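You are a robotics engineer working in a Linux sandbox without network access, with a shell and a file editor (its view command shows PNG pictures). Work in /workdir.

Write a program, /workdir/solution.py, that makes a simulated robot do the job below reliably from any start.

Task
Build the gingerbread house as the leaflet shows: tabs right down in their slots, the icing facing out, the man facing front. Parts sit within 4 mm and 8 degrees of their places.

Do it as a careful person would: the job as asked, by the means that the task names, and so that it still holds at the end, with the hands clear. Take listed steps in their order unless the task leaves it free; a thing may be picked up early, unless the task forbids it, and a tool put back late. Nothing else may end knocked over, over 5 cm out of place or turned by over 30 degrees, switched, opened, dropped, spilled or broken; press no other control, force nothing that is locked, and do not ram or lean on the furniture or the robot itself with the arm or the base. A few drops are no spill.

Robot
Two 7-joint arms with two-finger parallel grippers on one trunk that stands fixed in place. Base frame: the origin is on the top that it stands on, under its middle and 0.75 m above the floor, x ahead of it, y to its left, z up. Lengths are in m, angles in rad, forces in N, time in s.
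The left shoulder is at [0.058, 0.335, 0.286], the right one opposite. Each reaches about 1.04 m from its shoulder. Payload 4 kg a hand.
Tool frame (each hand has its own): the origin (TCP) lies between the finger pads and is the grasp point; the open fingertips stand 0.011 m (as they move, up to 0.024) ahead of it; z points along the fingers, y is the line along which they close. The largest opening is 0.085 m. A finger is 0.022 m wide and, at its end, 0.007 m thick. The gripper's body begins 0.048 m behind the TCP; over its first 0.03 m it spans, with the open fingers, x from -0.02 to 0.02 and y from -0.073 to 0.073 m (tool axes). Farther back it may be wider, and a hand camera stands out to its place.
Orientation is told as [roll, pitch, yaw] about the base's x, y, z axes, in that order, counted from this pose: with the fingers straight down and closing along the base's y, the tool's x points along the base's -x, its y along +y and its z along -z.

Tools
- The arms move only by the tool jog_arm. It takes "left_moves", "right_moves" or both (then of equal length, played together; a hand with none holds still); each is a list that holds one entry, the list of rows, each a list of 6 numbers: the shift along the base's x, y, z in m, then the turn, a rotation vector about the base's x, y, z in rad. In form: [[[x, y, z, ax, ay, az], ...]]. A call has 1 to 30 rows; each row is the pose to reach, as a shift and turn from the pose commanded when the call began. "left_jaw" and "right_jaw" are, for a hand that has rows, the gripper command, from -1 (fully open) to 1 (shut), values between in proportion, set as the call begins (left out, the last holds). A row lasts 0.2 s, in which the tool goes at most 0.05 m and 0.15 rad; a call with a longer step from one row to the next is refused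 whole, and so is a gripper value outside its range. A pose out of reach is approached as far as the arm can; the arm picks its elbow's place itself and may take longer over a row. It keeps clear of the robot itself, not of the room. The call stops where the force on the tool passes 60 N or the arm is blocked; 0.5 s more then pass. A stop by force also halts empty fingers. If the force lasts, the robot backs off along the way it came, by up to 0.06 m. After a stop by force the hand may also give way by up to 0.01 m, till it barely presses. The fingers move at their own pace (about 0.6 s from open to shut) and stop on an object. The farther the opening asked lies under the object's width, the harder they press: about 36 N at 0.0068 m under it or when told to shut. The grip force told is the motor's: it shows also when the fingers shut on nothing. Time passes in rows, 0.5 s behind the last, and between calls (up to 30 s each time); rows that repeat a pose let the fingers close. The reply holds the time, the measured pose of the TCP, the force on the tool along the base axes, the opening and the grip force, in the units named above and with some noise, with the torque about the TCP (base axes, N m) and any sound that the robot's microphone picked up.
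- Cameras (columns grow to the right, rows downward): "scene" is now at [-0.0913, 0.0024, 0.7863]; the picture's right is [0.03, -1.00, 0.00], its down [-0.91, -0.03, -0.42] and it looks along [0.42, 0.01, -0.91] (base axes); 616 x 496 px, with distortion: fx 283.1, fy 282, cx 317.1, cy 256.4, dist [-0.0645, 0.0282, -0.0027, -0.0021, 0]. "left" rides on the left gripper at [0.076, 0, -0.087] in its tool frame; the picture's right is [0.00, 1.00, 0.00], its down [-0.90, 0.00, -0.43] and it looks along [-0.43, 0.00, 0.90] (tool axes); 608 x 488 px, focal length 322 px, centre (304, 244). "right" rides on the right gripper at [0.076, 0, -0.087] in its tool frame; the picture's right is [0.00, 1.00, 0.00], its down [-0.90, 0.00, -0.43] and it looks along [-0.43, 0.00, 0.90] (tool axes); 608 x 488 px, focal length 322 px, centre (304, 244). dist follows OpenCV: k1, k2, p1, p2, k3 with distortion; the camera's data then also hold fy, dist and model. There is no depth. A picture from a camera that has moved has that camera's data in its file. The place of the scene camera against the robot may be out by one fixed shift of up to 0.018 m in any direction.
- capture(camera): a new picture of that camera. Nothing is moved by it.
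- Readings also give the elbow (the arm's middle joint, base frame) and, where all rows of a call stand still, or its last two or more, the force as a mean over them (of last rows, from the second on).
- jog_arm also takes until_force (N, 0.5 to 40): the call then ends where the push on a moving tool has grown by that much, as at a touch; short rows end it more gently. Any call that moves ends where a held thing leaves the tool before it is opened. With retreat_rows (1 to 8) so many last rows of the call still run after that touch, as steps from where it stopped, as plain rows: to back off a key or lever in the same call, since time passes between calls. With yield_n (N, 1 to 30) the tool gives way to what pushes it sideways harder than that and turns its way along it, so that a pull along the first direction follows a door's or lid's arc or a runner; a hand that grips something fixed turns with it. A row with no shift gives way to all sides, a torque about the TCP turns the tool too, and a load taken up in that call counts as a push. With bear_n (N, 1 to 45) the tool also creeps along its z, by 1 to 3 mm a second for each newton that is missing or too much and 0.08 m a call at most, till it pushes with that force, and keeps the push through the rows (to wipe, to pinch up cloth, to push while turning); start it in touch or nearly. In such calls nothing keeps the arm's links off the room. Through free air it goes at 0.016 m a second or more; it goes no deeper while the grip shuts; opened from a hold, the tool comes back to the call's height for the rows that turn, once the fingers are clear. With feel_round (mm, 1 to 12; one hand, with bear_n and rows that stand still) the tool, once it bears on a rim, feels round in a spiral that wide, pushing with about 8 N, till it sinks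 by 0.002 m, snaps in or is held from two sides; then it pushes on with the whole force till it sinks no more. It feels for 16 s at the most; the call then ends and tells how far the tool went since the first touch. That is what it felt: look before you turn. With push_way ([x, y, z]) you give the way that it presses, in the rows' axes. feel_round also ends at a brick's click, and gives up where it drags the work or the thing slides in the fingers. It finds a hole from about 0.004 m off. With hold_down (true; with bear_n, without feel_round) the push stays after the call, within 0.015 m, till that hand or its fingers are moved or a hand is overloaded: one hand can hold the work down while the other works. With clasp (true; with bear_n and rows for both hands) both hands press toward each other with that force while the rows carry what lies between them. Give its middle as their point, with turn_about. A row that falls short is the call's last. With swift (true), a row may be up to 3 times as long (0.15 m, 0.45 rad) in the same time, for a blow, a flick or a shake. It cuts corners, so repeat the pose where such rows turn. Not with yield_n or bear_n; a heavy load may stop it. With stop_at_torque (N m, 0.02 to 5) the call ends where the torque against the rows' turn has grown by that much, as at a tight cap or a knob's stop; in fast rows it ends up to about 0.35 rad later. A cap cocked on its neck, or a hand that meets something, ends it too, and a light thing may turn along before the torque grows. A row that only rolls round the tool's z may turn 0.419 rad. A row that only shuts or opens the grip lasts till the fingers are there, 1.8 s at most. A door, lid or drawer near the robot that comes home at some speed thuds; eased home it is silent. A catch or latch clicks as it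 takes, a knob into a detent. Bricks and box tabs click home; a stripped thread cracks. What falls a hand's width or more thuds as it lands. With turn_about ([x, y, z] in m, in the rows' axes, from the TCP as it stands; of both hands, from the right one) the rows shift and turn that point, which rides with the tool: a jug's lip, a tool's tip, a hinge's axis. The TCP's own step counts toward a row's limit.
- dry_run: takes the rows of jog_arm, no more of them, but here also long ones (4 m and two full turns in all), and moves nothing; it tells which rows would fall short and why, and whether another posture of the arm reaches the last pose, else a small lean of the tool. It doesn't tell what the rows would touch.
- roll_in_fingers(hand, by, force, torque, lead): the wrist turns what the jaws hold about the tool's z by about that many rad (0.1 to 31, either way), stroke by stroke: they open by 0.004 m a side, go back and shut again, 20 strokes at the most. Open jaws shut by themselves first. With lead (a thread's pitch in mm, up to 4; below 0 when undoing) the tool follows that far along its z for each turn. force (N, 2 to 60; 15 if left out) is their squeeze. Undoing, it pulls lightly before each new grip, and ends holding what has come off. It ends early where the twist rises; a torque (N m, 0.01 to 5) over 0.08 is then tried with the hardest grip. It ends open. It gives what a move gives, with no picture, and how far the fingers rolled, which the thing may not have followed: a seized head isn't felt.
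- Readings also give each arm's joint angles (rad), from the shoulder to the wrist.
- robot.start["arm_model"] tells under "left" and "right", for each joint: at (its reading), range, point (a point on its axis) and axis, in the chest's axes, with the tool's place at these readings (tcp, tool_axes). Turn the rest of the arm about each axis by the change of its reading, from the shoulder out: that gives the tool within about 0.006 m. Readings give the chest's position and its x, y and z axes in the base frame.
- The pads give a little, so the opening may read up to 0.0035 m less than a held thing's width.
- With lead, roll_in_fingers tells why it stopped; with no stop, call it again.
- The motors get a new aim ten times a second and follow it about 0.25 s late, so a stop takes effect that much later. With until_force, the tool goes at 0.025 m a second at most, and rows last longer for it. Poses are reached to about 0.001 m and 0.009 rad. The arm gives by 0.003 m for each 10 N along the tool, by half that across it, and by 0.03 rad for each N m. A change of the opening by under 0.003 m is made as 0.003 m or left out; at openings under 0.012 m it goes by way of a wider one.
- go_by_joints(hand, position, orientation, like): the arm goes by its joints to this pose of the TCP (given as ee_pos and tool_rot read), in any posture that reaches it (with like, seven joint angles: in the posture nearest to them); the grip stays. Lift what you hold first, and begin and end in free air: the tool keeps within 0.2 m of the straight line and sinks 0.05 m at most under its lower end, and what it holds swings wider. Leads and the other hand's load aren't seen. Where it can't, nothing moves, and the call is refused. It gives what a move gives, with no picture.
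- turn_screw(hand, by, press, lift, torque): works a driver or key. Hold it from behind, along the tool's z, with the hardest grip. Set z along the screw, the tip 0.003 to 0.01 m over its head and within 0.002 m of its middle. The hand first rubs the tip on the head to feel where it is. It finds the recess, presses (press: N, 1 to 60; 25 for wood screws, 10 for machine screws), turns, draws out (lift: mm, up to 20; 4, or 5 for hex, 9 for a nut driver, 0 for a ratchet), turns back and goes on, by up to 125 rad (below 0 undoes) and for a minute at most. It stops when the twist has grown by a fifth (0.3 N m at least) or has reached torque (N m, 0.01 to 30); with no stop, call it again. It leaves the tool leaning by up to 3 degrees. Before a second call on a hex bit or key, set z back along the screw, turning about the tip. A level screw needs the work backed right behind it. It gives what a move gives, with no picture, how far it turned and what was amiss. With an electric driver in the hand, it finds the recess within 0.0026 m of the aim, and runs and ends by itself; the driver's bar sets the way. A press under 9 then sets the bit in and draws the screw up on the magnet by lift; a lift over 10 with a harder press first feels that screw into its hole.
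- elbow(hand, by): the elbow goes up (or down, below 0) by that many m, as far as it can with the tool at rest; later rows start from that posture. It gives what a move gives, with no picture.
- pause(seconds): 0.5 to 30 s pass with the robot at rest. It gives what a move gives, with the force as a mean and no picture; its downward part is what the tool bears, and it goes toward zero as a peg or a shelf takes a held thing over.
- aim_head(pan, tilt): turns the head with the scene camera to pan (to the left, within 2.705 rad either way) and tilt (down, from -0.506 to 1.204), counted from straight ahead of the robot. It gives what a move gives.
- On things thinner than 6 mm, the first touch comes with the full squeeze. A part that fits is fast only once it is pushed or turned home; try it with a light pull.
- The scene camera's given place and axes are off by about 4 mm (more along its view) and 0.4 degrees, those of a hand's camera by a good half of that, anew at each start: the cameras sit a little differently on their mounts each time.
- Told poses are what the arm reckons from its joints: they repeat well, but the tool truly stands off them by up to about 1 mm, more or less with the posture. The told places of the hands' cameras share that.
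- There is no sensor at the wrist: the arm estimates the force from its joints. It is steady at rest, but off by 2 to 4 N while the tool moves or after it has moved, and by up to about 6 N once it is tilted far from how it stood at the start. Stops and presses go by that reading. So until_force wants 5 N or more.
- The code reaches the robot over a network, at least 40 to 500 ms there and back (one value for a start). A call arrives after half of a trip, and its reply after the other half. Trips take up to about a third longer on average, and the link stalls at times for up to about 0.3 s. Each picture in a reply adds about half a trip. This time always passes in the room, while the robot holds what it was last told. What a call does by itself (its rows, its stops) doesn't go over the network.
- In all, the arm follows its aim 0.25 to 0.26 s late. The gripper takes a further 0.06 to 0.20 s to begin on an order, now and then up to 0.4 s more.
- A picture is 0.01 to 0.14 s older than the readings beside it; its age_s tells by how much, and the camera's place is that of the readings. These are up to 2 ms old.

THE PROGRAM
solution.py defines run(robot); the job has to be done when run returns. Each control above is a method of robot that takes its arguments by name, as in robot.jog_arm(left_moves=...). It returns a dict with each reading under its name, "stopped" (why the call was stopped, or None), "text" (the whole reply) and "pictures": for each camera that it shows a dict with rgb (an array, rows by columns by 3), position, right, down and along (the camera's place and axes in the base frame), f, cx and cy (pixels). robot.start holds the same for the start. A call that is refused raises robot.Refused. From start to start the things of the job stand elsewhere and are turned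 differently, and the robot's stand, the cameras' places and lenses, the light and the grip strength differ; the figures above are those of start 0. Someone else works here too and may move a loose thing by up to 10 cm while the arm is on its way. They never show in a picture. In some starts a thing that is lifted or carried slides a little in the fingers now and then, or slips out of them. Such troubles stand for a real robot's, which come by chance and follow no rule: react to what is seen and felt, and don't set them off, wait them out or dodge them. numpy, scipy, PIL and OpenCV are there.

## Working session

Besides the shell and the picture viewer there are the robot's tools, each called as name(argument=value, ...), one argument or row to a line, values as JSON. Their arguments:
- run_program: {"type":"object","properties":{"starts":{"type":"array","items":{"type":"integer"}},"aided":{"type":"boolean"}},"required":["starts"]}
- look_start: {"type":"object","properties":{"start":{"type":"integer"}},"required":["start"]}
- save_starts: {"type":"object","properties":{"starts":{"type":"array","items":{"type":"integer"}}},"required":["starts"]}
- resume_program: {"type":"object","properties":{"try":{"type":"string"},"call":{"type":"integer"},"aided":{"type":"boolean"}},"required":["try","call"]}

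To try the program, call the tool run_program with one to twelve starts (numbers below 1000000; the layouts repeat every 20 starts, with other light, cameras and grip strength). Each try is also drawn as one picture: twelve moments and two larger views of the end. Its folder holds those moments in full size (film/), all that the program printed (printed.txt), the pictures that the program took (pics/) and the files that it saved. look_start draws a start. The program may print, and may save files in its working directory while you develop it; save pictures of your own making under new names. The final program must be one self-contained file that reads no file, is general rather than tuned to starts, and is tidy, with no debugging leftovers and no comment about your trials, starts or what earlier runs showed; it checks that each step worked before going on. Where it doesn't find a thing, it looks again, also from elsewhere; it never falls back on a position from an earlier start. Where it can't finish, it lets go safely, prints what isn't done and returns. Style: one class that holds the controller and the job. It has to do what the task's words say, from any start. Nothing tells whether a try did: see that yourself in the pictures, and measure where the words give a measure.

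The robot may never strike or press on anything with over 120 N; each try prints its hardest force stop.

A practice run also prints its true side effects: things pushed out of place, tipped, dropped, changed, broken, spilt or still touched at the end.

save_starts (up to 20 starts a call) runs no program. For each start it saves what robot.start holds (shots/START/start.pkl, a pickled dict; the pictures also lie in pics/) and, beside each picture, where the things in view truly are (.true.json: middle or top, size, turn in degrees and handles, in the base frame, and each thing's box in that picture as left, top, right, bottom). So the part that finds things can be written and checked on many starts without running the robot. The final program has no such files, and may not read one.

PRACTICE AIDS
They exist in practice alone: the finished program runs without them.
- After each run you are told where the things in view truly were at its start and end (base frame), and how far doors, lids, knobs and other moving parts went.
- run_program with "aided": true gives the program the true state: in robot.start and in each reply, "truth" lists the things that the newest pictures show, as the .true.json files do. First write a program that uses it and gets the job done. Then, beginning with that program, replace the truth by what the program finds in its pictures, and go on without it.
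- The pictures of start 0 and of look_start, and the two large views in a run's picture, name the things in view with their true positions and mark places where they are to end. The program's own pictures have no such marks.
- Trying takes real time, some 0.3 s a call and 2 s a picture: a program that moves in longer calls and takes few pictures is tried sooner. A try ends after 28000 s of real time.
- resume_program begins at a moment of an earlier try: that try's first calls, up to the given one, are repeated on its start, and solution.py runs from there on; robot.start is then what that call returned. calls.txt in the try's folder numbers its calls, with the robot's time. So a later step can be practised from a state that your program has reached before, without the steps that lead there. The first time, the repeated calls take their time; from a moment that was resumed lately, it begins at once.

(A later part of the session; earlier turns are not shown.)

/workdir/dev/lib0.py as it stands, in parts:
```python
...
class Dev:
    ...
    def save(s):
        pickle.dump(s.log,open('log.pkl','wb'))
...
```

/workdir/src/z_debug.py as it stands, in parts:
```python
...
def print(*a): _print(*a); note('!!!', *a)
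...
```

```bash
cd /workdir; grep -n -A14 "^GRIP candy" runs/024_start183/detail.txt | sed -E 's/ jL.*//; s/  +/ /g' | cut -c1-220 | head -48; grep -n -B4 "^GRIP candy" runs/024_start183/detail.txt | sed -E 's/ jL.*//; s/  +/ /g' | cut -c1-220; grep -B4 -A2 "^GRIP candy" runs/023_start17[0-2]/detail.txt -h | sed -E 's/ jL.*//; s/  +/ /g' | cut -c1-200
```

```text
282:GRIP candy stick left 16.6/6.9
283-179 326.6 jog 3 l [ -82.9 -138.4 35.5] F [0.7, 0.8, -0.7] w 0.0158 6.7 
284-180 328.7 jog 30 l [ -71.3 -118.1 166.3] F [0.5, 1.9, -0.5] w 0.0137 0.0 stopped in row 7 (left hand): the held thing left the tool; the commanded pose is now the heard: thud
285-181 329.9 jog 1 l [ -71.1 -117.9 166.1] F [0.4, 2.2, -0.5] w 0.0256 0.0 
286-182 331.0 jog 2 l [ -71.8 -118. 206.2] F [0.0, 0.7, 0.0] w 0.0256 0.0 
287-!!! candy stick: it has slipped out of the fingers
288-183 334.8 jog 13 l [-69.8 50. 200.1] F [0.4, 0.7, -0.5] w 0.0853 0.0 
289-185 337.9 jog 10 l [110.2 39.8 200. ] F [0.2, 2.7, 0.3] w 0.0853 0.0 
290-187 340.9 jog 9 l [270.1 -60. 170. ] F [-1.2, 1.1, -0.3] w 0.0853 0.1 
291-189 344.5 jog 11 l [ 99.8 -9.9 200.5] F [-0.1, 1.1, 0.2] w 0.0853 0.0 
292-192 348.8 jog 14 l [ 0.6 40.2 240.4] F [0.0, 1.5, 0.4] w 0.0853 0.1 
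293-195 353.1 jog 14 l [-100.5 20.3 220.1] F [-0.6, 1.3, -0.3] w 0.0853 0.1 
294- fit 105 9 candy stick m 0.02/23 moved [ 2.42 1.27 -0.52 0.01 -1.55 0.56] at [ -79.83 -137.04 -12.59 -0.01 -0.86 0.33]
295- fit 106 9 candy stick m 0.26/262 moved [ 1.62 -1.52 2.82 0.05 0.38 0.39] at [ -76.87 -118.69 -4.33 97.63 8.14 6.72]
296- fit 107 9 candy stick m 0.30/308 moved [ 0.13 -1.09 3.71 0.06 -0.43 1.73] at [ -76.81 -118.81 -4.82 96.84 7.95 7.2 ]
--
376:GRIP candy stick left 15.8/6.0
377-203 399.8 jog 3 l [ -75.1 -132.8 34.2] F [0.5, 1.2, -2.0] w 0.0158 6.2 
378-204 401.5 jog 30 l [ -72.1 -128.3 165.5] F [-0.3, 0.2, -1.8] w 0.0137 0.1 stopped in row 4 (left hand): the held thing left the tool; the commanded pose is now the 
379-205 402.6 jog 1 l [ -72. -128.4 165.6] F [-0.2, 0.4, -1.4] w 0.0256 0.0 
380-206 403.8 jog 2 l [ -69.8 -137.8 204. ] F [-0.2, -0.1, -1.5] w 0.0256 0.1 
381-!!! candy stick: it has slipped out of the fingers
382-207 407.8 jog 14 l [-70. 50.1 199.8] F [0.2, -0.6, -1.1] w 0.0853 0.0 
383-209 411.7 jog 10 l [108.8 40. 200.3] F [-0.3, 3.6, 0.5] w 0.0853 0.1 
384-211 415.4 jog 9 l [269.8 -59.6 169.7] F [-0.5, 1.2, -0.5] w 0.0853 0.1 
385-213 418.8 jog 11 l [100.4 -9.3 199.7] F [0.8, 0.9, -0.4] w 0.0853 0.1 
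386-216 423.1 jog 14 l [ -0.3 40.4 239.6] F [0.1, 0.3, 0.2] w 0.0853 0.0 
387-219 427.4 jog 14 l [-100.2 19.8 220. ] F [-0.8, 0.4, -1.2] w 0.0853 0.0 
388- fit 178 9 candy stick m 0.02/18 moved [ 2.25 -0.58 0.92 -0. 0.02 -0.31] at [ -79.99 -138.89 -11.14 -0.02 0.71 -0.55]
389- fit 179 9 candy stick m 0.33/334 moved [-1.6 -0.65 3.5 0.05 -2.38 0.64] at [ -74.88 -122.06 2.04 13.29 -178.21 -16.22]
390- fit 180 9 candy stick m 0.27/274 moved [-1.82 -0.56 3.1 0.03 1.61 2.69] at [ -74.52 -125.96 1.52 11.81 -170.13 -54.25]
--
478:GRIP candy stick left 15.5/6.6
479-227 475.8 jog 3 l [-100.9 -131. 35.1] F [0.0, 1.2, -1.5] w 0.0155 6.7 
480-228 483.3 jog 30 l [ 24.3 21.8 167.9] F [0.2, -0.3, -0.8] w 0.0151 5.6 
481-229 484.4 jog 1 l [ 24.3 21.7 167.8] F [0.3, -0.1, -0.7] w 0.0151 5.7 
482- cams 259 g 0.86 [ 0.4 0.58 -0.15 -0.03 0.01 0. ] [ 0.3 -0.2 -0.08 0.02 0.02 0.05]
483- fit 260 [82, 83] candy stick m 0.28/137 moved [ 2.94 -0.03 -3.06 0. -0.1 -0.16] off [-0.89 2.13 30.47 0.01 0.03 89.93]
484- fit 261 [82, 83] candy stick m 0.30/144 moved [ 3.18 -0.05 -3.06 0. 0.04 -0.19] off [-0.87 2.37 30.47 -0.1 0.14 89.9 ]
485- fit 262 [82, 83] candy stick m 0.23/110 moved [-0.79 -0.06 -1.42 0. -1.28 -0.16] off [-0.86 2.4 32.13 0.94 -0.89 89.93]
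486- fit 263 [82, 83] candy stick m 0.29/141 moved [-0.8 -0.04 -3.07 0.01 0.01 -0.19] off [-0.88 2.39 30.48 -0.08 0.12 89.9 ]
487-232 490.3 jog 15 l [ 0.6 -4.2 159. ] F [-0.4, 1.0, -1.4] w 0.0151 5.9 
488- rows 0 2950 3055
489- cams 264 g 0.84 [ 0.32 -0.22 -0.19 0.01 0.01 0.02] [ 0.48 0.08 -0.41 -0.01 0.04 0.04]
490- fit 265 [84, 85] candy stick m 0.31/151 moved [ 0.22 -0.01 0.18 -0. 0.17 0.01] off [ 0.5 -0.67 21.9 0.11 0.18 0.01]
491-235 493.6 jog 8 lU [ -0. -4.9 137.1] F [-0.8, 0.2, -0.8] w 0.0151 5.6 
492- rows 0 2950 3062
278-search candy stick True 0.11
279-plan candy stick [ 0. 0. 27.5 0. 0. 0. ] gaps [8.97 2.5 ]
280-177 323.7 jog 8 lU [ -82.9 -138.9 15.5] F [0.2, 1.7, 0.1] w 0.0263 0.1 
281-178 325.3 jog 2 l [ -82.8 -138.2 15.4] F [-1.6, 3.1, 0.9] w 0.0166 6.9 
282:GRIP candy stick left 16.6/6.9
--
372-search candy stick True 0.03
373-plan candy stick [ 0. 0. 27.5 0. 0. 0. ] gaps [3.32 2.5 ]
374-201 397.1 jog 8 lU [ -75.1 -132.9 14.3] F [-0.8, 0.4, 0.1] w 0.0256 0.0 
375-202 398.4 jog 2 l [ -74.9 -132.9 14.1] F [-0.7, 0.9, 0.2] w 0.0158 6.0 
376:GRIP candy stick left 15.8/6.0
--
474-search candy stick True 0.11
475-plan candy stick [-24. 0. 27.5 0. 0. 0. ] gaps [2. 2.5]
476-225 472.3 jog 8 lU [-101. -130.6 15.2] F [-0.1, 0.9, 0.3] w 0.0263 0.1 
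477-226 473.7 jog 2 l [-101.1 -130.8 15.7] F [0.0, 1.0, 0.3] w 0.0155 6.6 
478:GRIP candy stick left 15.5/6.6
search candy stick True 0.03
plan candy stick [ 0. 0. 27.5 0. 0. 180. ] gaps [8.88 2.5 ]
177 299.0 jog 8 lU [ 6.3 -160.7 14.6] F [0.4, 0.8, 2.2] w 0.0257 0.1 
178 300.2 jog 2 l [ 6.4 -160.7 14.9] F [0.2, 0.7, 2.2] w 0.016 5.8 
GRIP candy stick left 16.0/5.8
179 301.4 jog 3 l [ 6.3 -160.1 35.6] F [1.0, 0.5, 0.2] w 0.016 6.3 
180 305.0 jog 11 l [ 0. 21.7 166.5] F [1.2, -0.2, 0.0] w 0.0156 6.0 
--
search candy stick True 0.03
plan candy stick [ 0. 0. 27.5 0. 0. 0. ] gaps [8.71 3. ]
169 318.1 jog 8 lU [ 80.3 -186.6 14.7] F [1.4, 0.7, 0.9] w 0.0255 0.1 
170 319.4 jog 2 l [ 80.4 -186.7 15. ] F [1.1, 1.2, 0.5] w 0.0156 5.3 
GRIP candy stick left 15.6/5.3
171 320.7 jog 3 l [ 80.6 -186.9 35.9] F [0.4, 0.3, -2.8] w 0.0156 5.5 
172 324.4 jog 11 l [ -0.3 21.9 167. ] F [1.6, 0.3, -0.7] w 0.0156 5.7 
--
search candy stick True 0.03
plan candy stick [ 0. 0. 27.5 0. 0. 180. ] gaps [8.46 3. ]
167 336.4 jog 8 lU [ 4.7 -161.2 15.2] F [1.6, 0.7, -2.0] w 0.0265 0.0 
168 337.9 jog 2 l [ 4.8 -160.7 15.3] F [0.5, 2.1, -1.4] w 0.0155 6.8 
GRIP candy stick left 15.5/6.8
169 339.4 jog 3 l [ 4.1 -160.8 35.4] F [0.7, 0.6, -3.0] w 0.0155 6.8 
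170 342.5 jog 11 l [ 0.1 21.8 167.1] F [-0.1, 0.1, -1.1] w 0.0155 6.4 
```

```bash
cd /workdir; cat > dev/calls.py <<'E'
import sys,glob,json
run,a,b=sys.argv[1],int(sys.argv[2]),int(sys.argv[3])
fs=sorted(glob.glob(f'runs/{run}/pics/*.png'),key=lambda f:int(f.split('/')[-1].split('_')[0]))
k=0; out=[]; last=0
for l in open(f'runs/{run}/calls.txt'):
    n,t,_,name=l.split()[:4]; n=int(n); t=float(t)
    s=f'{n}:{name[:3]}{t-last:.1f}'; last=t
    if name=='capture':
        f=fs[k] if k<len(fs) else None; k+=1
        s=f'{n}:[{f.split("/")[-1][:-4] if f else None}]'
    if a<=n<=b: out.append(s)
print(len(fs),k,' '.join(out))
E
for s in 211 200 204 208; do python3 dev/calls.py 027_start$s 146 200; done; ls runs/027_start211/pics | head -12
```

```text
200 197 146:[169_right] 147:[171_left] 148:jog4.0 149:jog6.4 150:[172_right] 151:jog4.7 152:jog1.5 153:jog1.6 154:jog1.2 155:jog1.2 156:jog3.9 157:[177_left] 158:jog2.9 159:[178_right] 160:jog2.8 161:[181_left] 162:jog3.4 163:[189_left] 164:[191_left] 165:jog3.8 166:[193_left] 167:[196_left] 168:jog3.8 169:[197_right] 170:[199_left] 171:jog25.9 172:jog3.9 173:jog4.1 174:jog2.7 175:jog1.8 176:jog2.2 177:[200_right] 178:jog3.2 179:[202_left] 180:jog2.8 181:[203_right] 182:jog3.3 183:[211_left] 184:[213_left] 185:jog3.9 186:[216_left] 187:[218_left] 188:jog3.8 189:[219_right] 190:[221_left] 191:jog24.7 192:jog3.7 193:[222_right] 194:jog3.7 195:[224_left] 196:jog3.7 197:[225_right] 198:jog3.2 199:[229_left] 200:[231_left]
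147 144 146:[157_left] 147:[167_left] 148:jog2.5 149:[169_right] 150:[171_left] 151:jog1.3 152:jog1.5 153:jog3.6 154:[172_right] 155:[174_left] 156:jog3.6 157:jog3.5 158:[175_right] 159:jog4.2 160:jog1.1 161:jog1.1 162:jog4.6 163:[180_left] 164:[181_right] 165:jog4.9 166:[184_left] 167:[190_left] 168:jog2.1 169:[191_right] 170:[193_left] 171:jog1.1 172:jog1.7 173:jog3.6 174:[194_right] 175:[196_left] 176:jog3.5 177:jog6.8 178:[197_right] 179:jog4.4 180:jog1.2 181:jog1.1 182:jog1.4 183:jog0.9 184:jog1.1 185:jog4.0 186:[202_left] 187:jog2.6 188:[203_right] 189:jog2.4 190:[206_left] 191:jog2.8 192:[215_left] 193:[217_left] 194:jog3.4 195:[219_left] 196:[222_left] 197:jog3.4 198:[223_right] 199:[225_left] 200:jog32.5
139 136 146:jog1.3 147:jog1.2 148:jog1.3 149:jog1.3 150:jog5.6 151:[166_left] 152:[167_right] 153:jog5.3 154:[170_left] 155:[180_left] 156:jog2.6 157:[181_right] 158:[184_left] 159:jog1.4 160:jog1.7 161:jog3.8 162:[185_right] 163:[187_left] 164:jog4.6 165:jog6.3 166:[188_right] 167:jog5.2 168:jog0.9 169:jog4.1 170:jog1.4 171:jog1.3 172:jog1.8 173:jog1.2 174:jog1.1 175:jog1.7 176:jog4.0 177:[192_left] 178:jog2.9 179:[193_right] 180:jog2.7 181:[197_left] 182:jog3.1 183:[209_left] 184:[211_left] 185:jog3.7 186:[214_left] 187:[216_left] 188:jog3.6 189:[217_right] 190:[219_left] 191:jog32.7 192:jog3.4 193:[220_right] 194:jog5.0 195:jog1.4 196:jog1.3 197:jog3.0 198:[222_left] 199:[223_right] 200:jog4.4
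149 146 146:jog1.2 147:jog1.3 148:jog1.2 149:jog0.9 150:jog1.2 151:jog1.2 152:jog5.4 153:[165_left] 154:[166_right] 155:jog5.0 156:[169_left] 157:[179_left] 158:jog2.2 159:[180_right] 160:[183_left] 161:jog1.2 162:jog1.6 163:jog3.6 164:[184_right] 165:[186_left] 166:jog4.5 167:jog6.4 168:[187_right] 169:jog6.6 170:jog4.0 171:jog1.4 172:jog1.4 173:jog1.0 174:jog1.0 175:jog3.8 176:[191_left] 177:jog2.6 178:[192_right] 179:jog2.5 180:[196_left] 181:jog2.8 182:[205_left] 183:[207_left] 184:jog3.4 185:[209_left] 186:[211_left] 187:jog3.4 188:[212_right] 189:[214_left] 190:jog32.4 191:jog3.0 192:[215_right] 193:jog6.7 194:jog4.0 195:jog1.4 196:jog1.2 197:jog7.4 198:jog1.1 199:[218_left] 200:[219_right]
000_left.json
000_left.png
000_right.json
000_right.png
000_scene.json
000_scene.png
003_scene.json
003_scene.png
006_left.json
006_left.png
010_left.json
010_left.png
```

```bash
cd /workdir; sed -i 's/^k=0; /k=3; /' dev/calls.py; python3 dev/calls.py 027_start211 146 170;  python3 dev/calls.py 027_start200 174 200; python3 dev/calls.py 027_start204 162 190; python3 dev/calls.py 027_start208 164 190
```

```text
200 200 146:[177_left] 147:[178_right] 148:jog4.0 149:jog6.4 150:[181_left] 151:jog4.7 152:jog1.5 153:jog1.6 154:jog1.2 155:jog1.2 156:jog3.9 157:[189_left] 158:jog2.9 159:[191_left] 160:jog2.8 161:[193_left] 162:jog3.4 163:[196_left] 164:[197_right] 165:jog3.8 166:[199_left] 167:[200_right] 168:jog3.8 169:[202_left] 170:[203_right]
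147 147 174:[202_left] 175:[203_right] 176:jog3.5 177:jog6.8 178:[206_left] 179:jog4.4 180:jog1.2 181:jog1.1 182:jog1.4 183:jog0.9 184:jog1.1 185:jog4.0 186:[215_left] 187:jog2.6 188:[217_left] 189:jog2.4 190:[219_left] 191:jog2.8 192:[222_left] 193:[223_right] 194:jog3.4 195:[225_left] 196:[226_right] 197:jog3.4 198:[228_left] 199:[229_right] 200:jog32.5
139 139 162:[192_left] 163:[193_right] 164:jog4.6 165:jog6.3 166:[197_left] 167:jog5.2 168:jog0.9 169:jog4.1 170:jog1.4 171:jog1.3 172:jog1.8 173:jog1.2 174:jog1.1 175:jog1.7 176:jog4.0 177:[209_left] 178:jog2.9 179:[211_left] 180:jog2.7 181:[214_left] 182:jog3.1 183:[216_left] 184:[217_right] 185:jog3.7 186:[219_left] 187:[220_right] 188:jog3.6 189:[222_left] 190:[223_right]
149 149 164:[191_left] 165:[192_right] 166:jog4.5 167:jog6.4 168:[196_left] 169:jog6.6 170:jog4.0 171:jog1.4 172:jog1.4 173:jog1.0 174:jog1.0 175:jog3.8 176:[205_left] 177:jog2.6 178:[207_left] 179:jog2.5 180:[209_left] 181:jog2.8 182:[211_left] 183:[212_right] 184:jog3.4 185:[214_left] 186:[215_right] 187:jog3.4 188:[218_left] 189:[219_right] 190:jog32.4
```

```bash
cd /workdir; python3 - <<'E'
from PIL import Image, ImageDraw
L=[('211',['181_left','191_left','197_right']),('200',['206_left','217_left','223_right']),('204',['197_left','211_left','217_right']),('208',['196_left','207_left','212_right'])]
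W,H=456,366
im=Image.new('RGB',(W*3,H*4))
for i,(s,fs) in enumerate(L):
    for j,f in enumerate(fs):
        p=Image.open(f'runs/027_start{s}/pics/{f}.png').convert('RGB').resize((W,H))
        ImageDraw.Draw(p).text((4,4),s+' '+f,fill=(0,255,0))
        im.paste(p,(j*W,i*H))
im.save('m0.png')
E
```

```text
(no output)
```

View /workdir/m0.png

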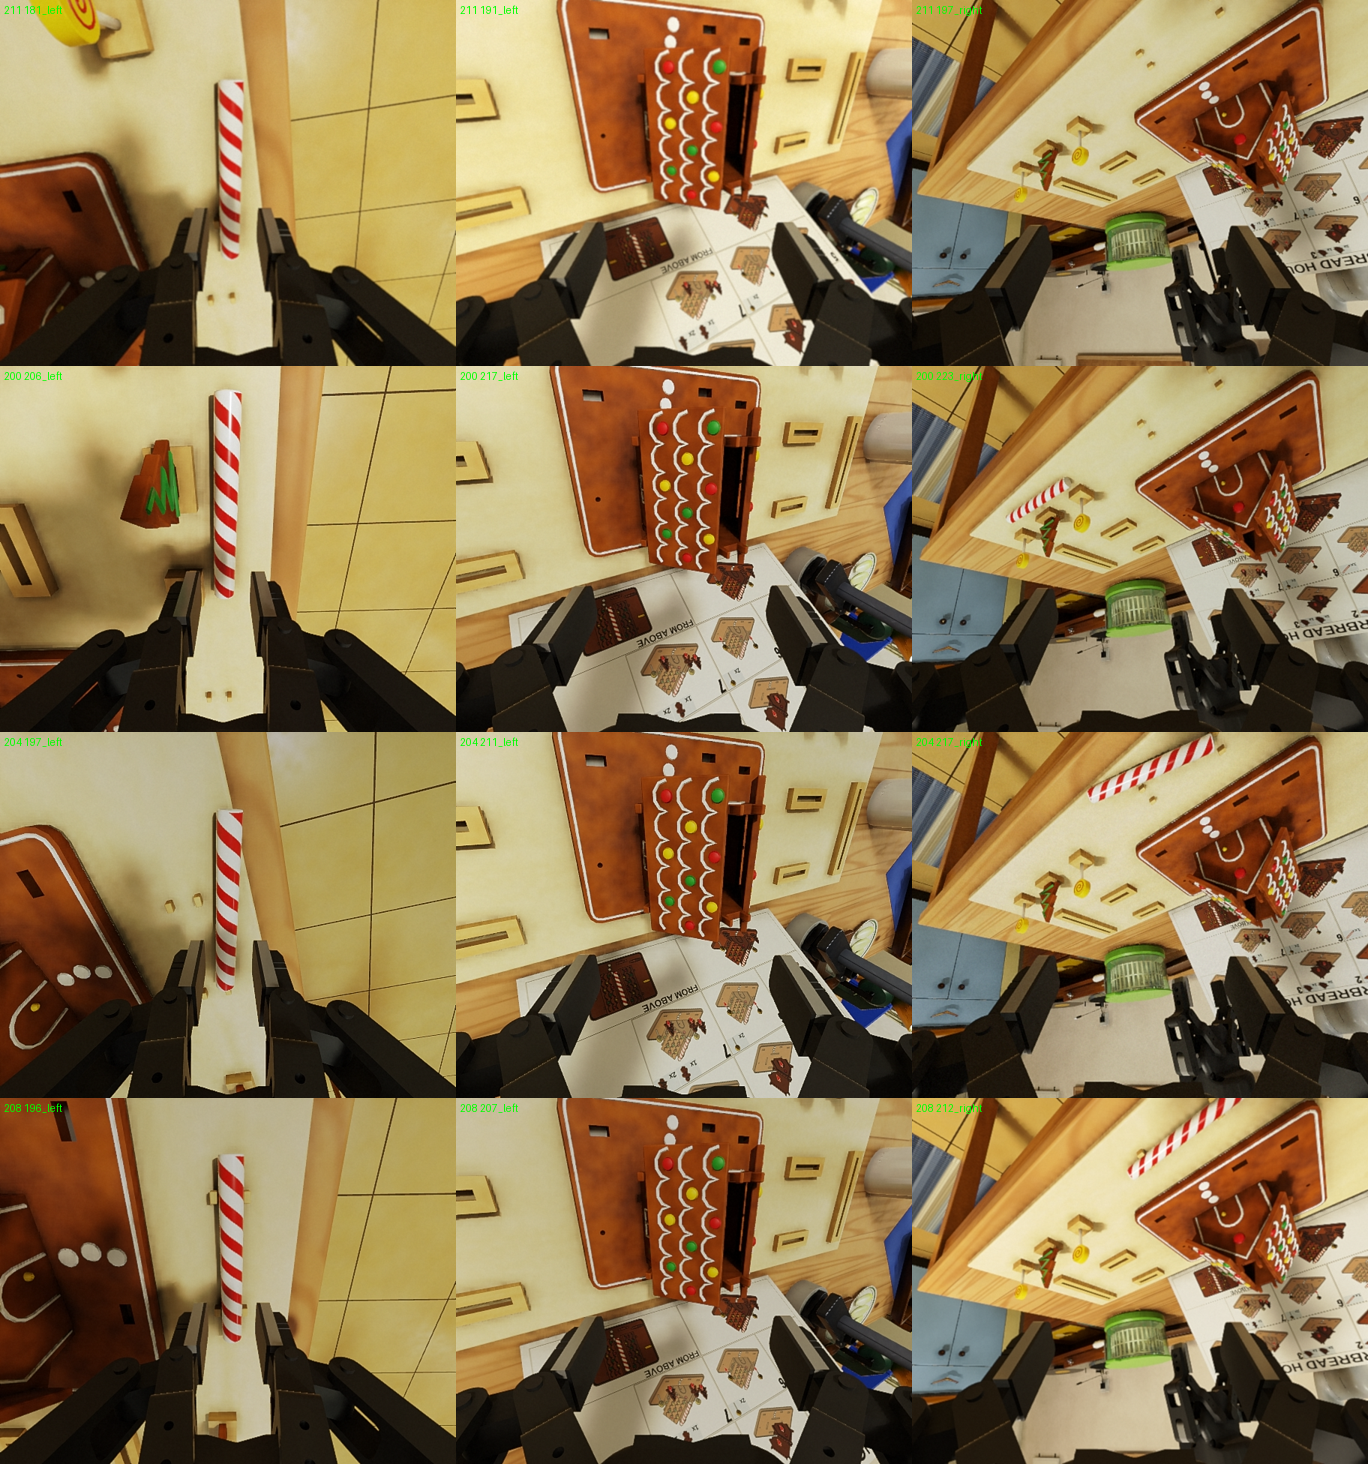

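```bash
cd /workdir; grep -H "^candy stick" runs/0*/printed.txt | sed 's/runs\///; s/\/printed.txt//' | grep -v nowhere | cut -c1-90; sed -n 224,262p src/a_vision.py
```

```text
010_start104:candy stick 127.3 7 err [-0.48 -0.05  4.49 -0.18 -0.29 -0.04] F [-2.5, 1.2, 7
010_start107:candy stick 145.9 7 err [0.07 0.59 2.45 0.14 0.16 0.25] F [0.9, -2.7, 3.2] w 
010_start108:candy stick 148.3 7 err [ 0.59  0.22  0.21  0.06 -0.35  0.04] F [2.0, -1.4, 2
019_start128:candy stick: 7.5 mm and 0 degrees out of place
019_start131:candy stick: 5.5 mm and 0 degrees out of place
019_start133:candy stick: a move through free air did not arrive
019_start133:candy stick: it is not in the hand
020_start144:candy stick: a move through free air did not arrive
020_start144:candy stick: it does not go into its place
020_start144:candy stick: it is not in the hand
020_start144:candy stick: it does not stay where it was seen
020_start144:candy stick: a move through free air did not arrive
020_start144:candy stick: a move through free air did not arrive
020_start144:candy stick: a move through free air did not arrive
021_start158:candy stick: it has slipped out of the fingers
024_start181:candy stick: it has slipped out of the fingers
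024_start183:candy stick: it has slipped out of the fingers
024_start183:candy stick: it has slipped out of the fingers
024_start188:candy stick: it has slipped out of the fingers
027_start200:candy stick: it has slipped out of the fingers
027_start204:candy stick: it has slipped out of the fingers
027_start208:candy stick: it has slipped out of the fingers
027_start209:candy stick: 2.7 mm and 0 degrees out of place
027_start211:candy stick: it has slipped out of the fingers
        "door gable": plate(gable, [trim, doorway], [(0, 78.5, 7.3, 3, RED)]),
        "window gable": plate(gable, [trim, arc(0, 53.5, 18.7), [(-17, 53.5), (17, 53.5)],
                                      [(0, 36.5), (0, 70.5)]]),
        "roof": plate(oblong(0, 37.3, 149.4, 74.2), scallops,
                      [(x, z, 5.3, 3, colour) for x, z, colour in tiles], thickness=7, step=3.0),
        "wall": plate(mirrored([(24.6, 0), (24.6, 9.6), (44.8, 9.6), (44.8, 61.2)]),
                      [oblong(0, 34.3, 30, 26), [(-14, 34.3), (14, 34.3)], [(0, 22), (0, 46)]],
                      [(x, 34.3, 5.2, 3, GREEN) for x in (-31, 31)]),
        "fir": iced_on_both_faces(plate(fir, [garland], piping=GREEN, step=1.5)),
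        "man": plate(mirrored([(8.7, 0), (8.7, 9.6), (17, 9.6), (17, 17), (10.7, 33),
                               (10.7, 40), (21.5, 40), (21.5, 49)] + arc(0, 63.5, 11.3, -60, 75, 5)),
                     [arc(0, 63.5, 6, 210, 330, 3)],
                     [(0, z, 2.8, 2, RED) for z in (33, 43)], step=1.5),
        "lollipop": lollipop(),
        "candy stick": candy_stick(),
    }


def skeleton(shape):
    """Points spread over the middle plane of a part's bounding box."""
    low, high = shape.low, shape.high
    return grid(np.linspace(low[0], high[0], 7), (0,), np.linspace(low[2], high[2], 5))


def distance_to(shape, points):
    """How far points, given in a part's frame, lie outside it (below 0: inside)."""
    cell = ((points[..., ::2] - shape.corner) * 2 / MM).round().astype(int)
    rows, columns = shape.distance.shape
    flat = shape.distance[cell[..., 1].clip(0, rows - 1), cell[..., 0].clip(0, columns - 1)]
    deep = np.abs(points[..., 1]) - shape.high[1]
    return np.where((flat > 0) & (deep > 0), np.hypot(flat, deep), np.maximum(flat, deep))


# ---------------------------------------------------------------- the hand

FULL_OPENING = 0.085
DOWN = np.diag([-1.0, 1.0, -1.0, 1.0])
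MOUNT = pose((0.0757, 0, -0.0874)) @ turned(Y, -25.47) @ turned(Z, 90)
```

```bash
cd /workdir; ls runs | sed 's/_start.*//' | uniq -c | tr '\n' ' '; echo; grep -l "left the tool" runs/*/detail.txt | wc -l; for f in runs/01[0-9]*/detail.txt runs/02[0-3]*/detail.txt; do if ! grep -q FORCED $f; then awk -v f=$f '/^=====/{p=$2" "$3} /left the tool/{print f, p, $1, $4, substr($0, index($0,"stopped"), 18)}' $f; fi; done | sed 's/runs\///; s/\/detail.txt//' | head -50
```

```text
      1 002       1 003       1 004       1 005       3 006       1 007       1 008       2 009       3 010       6 011       6 012       3 013       8 014       4 015       6 016       6 017       4 018       8 019      12 020      12 021       6 022      12 023      12 024       1 025      10 026      12 027 
61
012_start113 wall call 62 17 stopped in row 5 (
013_start113  57 2 stopped in row 2 (
014_start101 lollipop call 187 3 stopped in row 3 (
014_start106 lollipop call 178 2 stopped in row 2 (
014_start112 man call 272 6 stopped in row 6 (
014_start114 lollipop call 170 2 stopped in row 2 (
014_start119 man call 233 2 stopped in row 2 (
015_start106  177 2 stopped in row 2 (
015_start116  208 2 stopped in row 2 (
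015_start116  243 6 stopped in row 6 (
019_start132 man call 361 2 stopped in row 2 (
019_start133 candy stick 163 15 stopped in row 15 
019_start133 lollipop call 302 2 stopped in row 2 (
019_start134 man call 242 2 stopped in row 2 (
020_start141 wall call 84 16 stopped in row 15 
020_start145 man call 220 2 stopped in row 2 (
023_start168 man call 458 2 stopped in row 2 (
023_start169 man call 258 2 stopped in row 2 (
023_start170 man call 349 2 stopped in row 2 (
023_start171 man call 469 2 stopped in row 2 (
023_start172 man call 291 2 stopped in row 2 (
023_start173 man call 264 2 stopped in row 2 (
023_start174 man call 288 2 stopped in row 2 (
023_start175 man call 235 2 stopped in row 2 (
023_start176 man call 259 2 stopped in row 2 (
023_start177 man call 247 2 stopped in row 2 (
```

```bash
cd /workdir
cat > solution.py <<'E'
import numpy as np
def show(tag, r):
    print(tag, r['t'], np.round(np.array(r['left_ee_pos'])*1000,1), np.round(r['left_tool_rot'],3), r['left_ft_force'], r['left_gripper_width'], r['left_grasp_force'], r.get('stopped'))
def run(robot):
    show('start', robot.start); print(robot.start['text'][:900])
    for k in range(5):
        r = robot.jog_arm(left_moves=[[[0,0,0.004,0,0,0]]]); show(k, r)
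    for k in range(3):
        r = robot.jog_arm(left_moves=[[[0,0,0.045,0,0,0]]]); show(k, r)
    robot.capture(camera='left')
E
```

```text
(no output)
```

resume_program(
  try="027_start211",
  call=152,
)

```text
start 211: the program ran to its end; ended at 329 s after 9 calls; force stops 0; side effects: none; picture: runs/028_start211/film.png
truly, at the start (base frame, m): door gable middle [0.263, -0.143, 0.076], turned 45.0 degrees; window gable middle [0.173, -0.053, 0.076], turned 45.0 degrees; gingerbread wall middle [0.581, 0.204, 0.043], turned 45.0 degrees; gingerbread wall middle [0.507, 0.278, 0.043], turned 45.0 degrees; gingerbread fir middle [0.315, -0.251, 0.054], turned 45.0 degrees; gingerbread fir middle [0.704, 0.152, 0.054], turned 45.0 degrees; gingerbread man middle [0.376, -0.192, 0.05], turned 45.0 degrees; gingerbread roof middle [0.121, -0.197, 0.05], turned 135.0 degrees; gingerbread roof middle [0.646, 0.328, 0.05], turned -45.0 degrees; candy stick middle [0.602, -0.018, 0.02], turned 36.0 degrees; lollipop middle [0.643, 0.092, 0.049], turned 45.0 degrees; lollipop middle [0.76, 0.209, 0.049], turned 45.0 degrees; gingerbread ground middle [0.407, 0.053, 0.019], turned 45.0 degrees; gingerbread leaflet middle [0.216, 0.221, 0.133], turned 45.0 degrees; gingerbread work board middle [0.435, 0.032, 0.013], turned 45.0 degrees
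truly, at the end (base frame, m): door gable middle [0.428, 0.032, 0.08], turned 45.0 degrees; window gable middle [0.356, 0.104, 0.08], turned -135.0 degrees; gingerbread wall middle [0.354, 0.031, 0.047], turned -45.0 degrees; gingerbread wall middle [0.429, 0.106, 0.047], turned 135.0 degrees; gingerbread fir middle [0.315, -0.251, 0.054], turned 45.0 degrees; gingerbread fir middle [0.704, 0.152, 0.054], turned 45.0 degrees; gingerbread man middle [0.376, -0.192, 0.05], turned 45.0 degrees; gingerbread roof middle [0.421, 0.098, 0.104], turned 135.0 degrees; gingerbread roof middle [0.362, 0.038, 0.104], turned -45.0 degrees; candy stick middle [0.602, -0.018, 0.02], turned 36.0 degrees; lollipop middle [0.643, 0.092, 0.049], turned 45.0 degrees; lollipop middle [0.76, 0.209, 0.049], turned 45.0 degrees; gingerbread work board middle [0.435, 0.032, 0.013], turned 45.0 degrees; gingerbread ground middle [0.407, 0.053, 0.019], turned 45.0 degrees
truly, parts that move: coffee mill crank turns from 0 (shut) to 360 (open) degrees: -0 at the start, -0 to -0 on the way, -0 at the end; spinner lid turns from 0 (shut) to 100 (open) degrees: -0 at the start, -0 to -0 on the way, -0 at the end; spinner basket turns from 0 (shut) to 360 (open) degrees: -0 at the start, -0 to -0 on the way, -0 at the end
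start 320.1 [597.  -20.5  41.4] [ 0.000e+00  2.000e-03 -2.513e+00] [-0.6, 0.7, 0.6] 0.0156 5.5 None
t: 320.1
left_ee_pos: [0.597, -0.0205, 0.0414]
left_tool_rot: [0.0, 0.002, -2.513]
left_ft_force: [-0.6, 0.7, 0.6]
left_mean force: [-0.41, 0.83, 0.21]
left_ft_torque: [0.03, -0.36, 0.08]
left_gripper_width: 0.0156
left_grasp_force: 5.5
left_joint angles: [0.747, 1.061, 0.414, 1.026, -0.398, 1.124, -0.986]
left_elbow: [0.334, 0.084, 0.4889]
right_ee_pos: [0.5747, -0.4853, 0.2759]
right_tool_rot: [0.002, -0.005, 2.182]
right_ft_force: [0.9, 1.6, -0.1]
right_mean force: [0.86, 1.65, -0.09]
right_ft_torque: [-0.25, 0.23, 0.15]
right_gripper_width: 0.0853
right_grasp_force: 0.0
right_joint angles: [-0.127, 0.581, 0.316, 1.173, -0.175, 1.415, -0.538]
right_elbow: [0.29, -0.3651, 0.636]
left joints allow a turn about the tool's z of: [4.712, -2.269]
chest position: [0.0001, 0.0, 0.2857]
chest axes: [[1.0, 0.0, 0.0], [0.0, 1.0, 0.0], [0.0, 0.0, 1.0]]
head pan, tilt: [0.0, 1.1]
0 321.1 [597.1 -20.2  46.1] [ 0.000e+00  2.000e-03 -2.513e+00] [0.1, 1.3, -1.2] 0.0156 6.3 None
1 322.1 [596.7 -20.1  49. ] [ 0.000e+00  2.000e-03 -2.513e+00] [-0.5, 1.2, -0.6] 0.0156 0.2 None
2 323.0 [597.4 -20.   52.9] [ 0.000e+00  2.000e-03 -2.513e+00] [-0.1, 1.5, -1.3] 0.0136 0.0 stopped in row 1 (left hand): the held thing left the tool; the commanded pose is now the measured one
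3 324.1 [597.8 -20.1  56.8] [ 0.000e+00  2.000e-03 -2.513e+00] [0.5, 1.3, -1.8] 0.0136 0.1 None
4 325.1 [597.4 -20.1  60.9] [ 0.000e+00  2.000e-03 -2.513e+00] [0.6, 0.9, -0.9] 0.0136 0.0 None
0 326.2 [597.1 -19.8 105.4] [ 0.000e+00  2.000e-03 -2.511e+00] [0.2, 0.3, -2.6] 0.0136 0.0 None
1 327.2 [597.6 -20.  150.1] [-2.000e-03  2.000e-03 -2.513e+00] [-0.7, 1.1, -1.6] 0.0136 0.0 None
2 328.3 [596.7 -20.3 196.1] [ 0.000e+00  2.000e-03 -2.511e+00] [-1.5, 0.0, -2.1] 0.0136 0.1 None
```

```bash
cd /workdir; cat > solution.py <<'E'
import numpy as np
def show(tag, r):
    print(tag, r['t'], np.round(np.array(r['left_ee_pos'])*1000,1), r['left_ft_force'], r['left_gripper_width'], r['left_grasp_force'], r.get('stopped'))
def run(robot):
    show('start', robot.start); print([l for l in robot.start['text'].split('\n') if not l.startswith(('left','right','chest','head'))])
    z = robot.start['left_ee_pos'][2]
    r = robot.jog_arm(left_moves=[[[0,0,0.0375-z,0,0,0]]]); show('down', r)
    r = robot.jog_arm(left_moves=[[[0]*6]*2], left_jaw=1-2*0.0137/0.085); show('pinch', r)
    for k in range(5):
        r = robot.jog_arm(left_moves=[[[0,0,0.004,0,0,0]]]); show(k, r)
    for k in range(3):
        r = robot.jog_arm(left_moves=[[[0,0,0.045,0,0,0]]]); show(k, r)
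    robot.capture(camera='left')
E
```

```text
(no output)
```

resume_program(
  try="027_start211",
  call=151,
)

```text
start 211: the program ran to its end; ended at 330 s after 11 calls; force stops 0; side effects: none; picture: runs/029_start211/film.png
truly, at the start (base frame, m): door gable middle [0.263, -0.143, 0.076], turned 45.0 degrees; window gable middle [0.173, -0.053, 0.076], turned 45.0 degrees; gingerbread wall middle [0.581, 0.204, 0.043], turned 45.0 degrees; gingerbread wall middle [0.507, 0.278, 0.043], turned 45.0 degrees; gingerbread fir middle [0.315, -0.251, 0.054], turned 45.0 degrees; gingerbread fir middle [0.704, 0.152, 0.054], turned 45.0 degrees; gingerbread man middle [0.376, -0.192, 0.05], turned 45.0 degrees; gingerbread roof middle [0.121, -0.197, 0.05], turned 135.0 degrees; gingerbread roof middle [0.646, 0.328, 0.05], turned -45.0 degrees; candy stick middle [0.602, -0.018, 0.02], turned 36.0 degrees; lollipop middle [0.643, 0.092, 0.049], turned 45.0 degrees; lollipop middle [0.76, 0.209, 0.049], turned 45.0 degrees; gingerbread ground middle [0.407, 0.053, 0.019], turned 45.0 degrees; gingerbread leaflet middle [0.216, 0.221, 0.133], turned 45.0 degrees; gingerbread work board middle [0.435, 0.032, 0.013], turned 45.0 degrees
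truly, at the end (base frame, m): door gable middle [0.428, 0.032, 0.08], turned 45.0 degrees; window gable middle [0.356, 0.104, 0.08], turned -135.0 degrees; gingerbread wall middle [0.354, 0.031, 0.047], turned -45.0 degrees; gingerbread wall middle [0.429, 0.106, 0.047], turned 135.0 degrees; gingerbread fir middle [0.315, -0.251, 0.054], turned 45.0 degrees; gingerbread fir middle [0.704, 0.152, 0.054], turned 45.0 degrees; gingerbread man middle [0.376, -0.192, 0.05], turned 45.0 degrees; gingerbread roof middle [0.421, 0.098, 0.104], turned 135.0 degrees; gingerbread roof middle [0.362, 0.038, 0.104], turned -45.0 degrees; candy stick middle [0.602, -0.018, 0.02], turned 36.0 degrees; lollipop middle [0.643, 0.092, 0.049], turned 45.0 degrees; lollipop middle [0.76, 0.209, 0.049], turned 45.0 degrees; gingerbread work board middle [0.435, 0.032, 0.013], turned 45.0 degrees; gingerbread ground middle [0.407, 0.053, 0.019], turned 45.0 degrees
truly, parts that move: coffee mill crank turns from 0 (shut) to 360 (open) degrees: -0 at the start, -0 to -0 on the way, -0 at the end; spinner lid turns from 0 (shut) to 100 (open) degrees: -0 at the start, -0 to -0 on the way, -0 at the end; spinner basket turns from 0 (shut) to 360 (open) degrees: -0 at the start, -0 to -0 on the way, -0 at the end
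start 318.6 [596.9 -20.4  40.8] [-0.5, 0.9, 0.1] 0.0264 0.0 None
['t: 318.6']
down 319.7 [597.2 -20.3  37.8] [1.0, 0.5, -0.3] 0.0264 0.1 None
pinch 321.2 [597.3 -20.4  38.3] [0.8, 0.3, -0.2] 0.0156 5.6 None
0 322.2 [597.3 -20.3  42.7] [0.3, 1.3, -1.3] 0.0156 5.0 None
1 323.2 [597.3 -20.4  46.8] [-0.3, 0.7, -0.9] 0.0156 0.0 None
2 324.1 [597.1 -20.4  48.8] [0.3, 0.0, -1.4] 0.0128 0.1 stopped in row 1 (left hand): the held thing left the tool; the commanded pose is now the measured one
3 325.2 [597.7 -20.3  53.2] [0.0, 0.1, -0.9] 0.0128 0.0 None
4 326.3 [597.5 -20.4  57.1] [-0.6, -0.3, -1.7] 0.0128 0.1 None
0 327.3 [596.5 -20.7 101.6] [-0.6, 0.6, -1.0] 0.0128 0.2 None
1 328.4 [597.4 -20.2 146. ] [-0.8, -0.9, -1.0] 0.0128 0.0 None
2 329.4 [596.8 -20.3 191.7] [-0.8, 1.5, -1.2] 0.0128 0.0 None
```

```bash
cd /workdir; sed -i 's/0.0137\/0.085/0.0105\/0.085/' solution.py; grep -n "jaw" solution.py
```

```text
8:    r = robot.jog_arm(left_moves=[[[0]*6]*2], left_jaw=1-2*0.0105/0.085); show('pinch', r)
```

resume_program(
  try="027_start211",
  call=151,
)

```text
start 211: the program ran to its end; ended at 330 s after 11 calls; force stops 0; side effects: gh ridge is still touched; picture: runs/030_start211/film.png
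truly, at the start (base frame, m): door gable middle [0.263, -0.143, 0.076], turned 45.0 degrees; window gable middle [0.173, -0.053, 0.076], turned 45.0 degrees; gingerbread wall middle [0.581, 0.204, 0.043], turned 45.0 degrees; gingerbread wall middle [0.507, 0.278, 0.043], turned 45.0 degrees; gingerbread fir middle [0.315, -0.251, 0.054], turned 45.0 degrees; gingerbread fir middle [0.704, 0.152, 0.054], turned 45.0 degrees; gingerbread man middle [0.376, -0.192, 0.05], turned 45.0 degrees; gingerbread roof middle [0.121, -0.197, 0.05], turned 135.0 degrees; gingerbread roof middle [0.646, 0.328, 0.05], turned -45.0 degrees; candy stick middle [0.602, -0.018, 0.02], turned 36.0 degrees; lollipop middle [0.643, 0.092, 0.049], turned 45.0 degrees; lollipop middle [0.76, 0.209, 0.049], turned 45.0 degrees; gingerbread ground middle [0.407, 0.053, 0.019], turned 45.0 degrees; gingerbread leaflet middle [0.216, 0.221, 0.133], turned 45.0 degrees; gingerbread work board middle [0.435, 0.032, 0.013], turned 45.0 degrees
truly, at the end (base frame, m): door gable middle [0.428, 0.032, 0.08], turned 45.0 degrees; window gable middle [0.356, 0.104, 0.08], turned -135.0 degrees; gingerbread wall middle [0.354, 0.031, 0.047], turned -45.0 degrees; gingerbread wall middle [0.429, 0.106, 0.047], turned 135.0 degrees; gingerbread fir middle [0.315, -0.251, 0.054], turned 45.0 degrees; gingerbread fir middle [0.704, 0.152, 0.054], turned 45.0 degrees; gingerbread man middle [0.376, -0.192, 0.05], turned 45.0 degrees; gingerbread roof middle [0.421, 0.098, 0.104], turned 135.0 degrees; gingerbread roof middle [0.362, 0.038, 0.104], turned -45.0 degrees; candy stick middle [0.601, -0.018, 0.175], turned 36.0 degrees; lollipop middle [0.643, 0.092, 0.049], turned 45.0 degrees; lollipop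 middle [0.76, 0.209, 0.049], turned 45.0 degrees; gingerbread work board middle [0.435, 0.032, 0.013], turned 45.0 degrees; gingerbread ground middle [0.407, 0.053, 0.019], turned 45.0 degrees
start 318.6 [596.9 -20.4  40.8] [-0.5, 0.9, 0.1] 0.0264 0.0 None
['t: 318.6']
down 319.7 [597.2 -20.3  37.8] [1.0, 0.5, -0.3] 0.0264 0.1 None
pinch 321.4 [597.3 -20.4  38.3] [0.9, 0.3, -0.6] 0.0156 20.9 None
0 322.4 [597.1 -20.3  41.8] [0.7, 0.0, -1.1] 0.0156 20.2 None
1 323.5 [597.  -20.3  46.2] [0.7, 0.3, -1.1] 0.0156 20.6 None
2 324.5 [596.6 -20.1  50.1] [0.4, -0.5, -0.6] 0.0156 20.1 None
3 325.6 [596.8 -20.2  54.1] [-0.1, -0.1, -0.8] 0.0156 20.5 None
4 326.6 [596.8 -20.2  58.1] [-0.8, 0.5, -1.6] 0.0156 20.9 None
0 327.7 [596.7 -20.2 102.4] [-0.6, 0.8, -2.2] 0.0156 20.6 None
1 328.8 [596.5 -19.6 147.7] [-0.5, 1.1, -1.2] 0.0156 20.6 None
2 329.9 [596.9 -20.3 192.5] [0.2, 0.4, -2.7] 0.0156 19.9 None
```

```bash
cd /workdir; sed -i 's/1-2\*0.0105\/0.085/1/' solution.py; grep -n "jaw" solution.py
```

```text
8:    r = robot.jog_arm(left_moves=[[[0]*6]*2], left_jaw=1); show('pinch', r)
```

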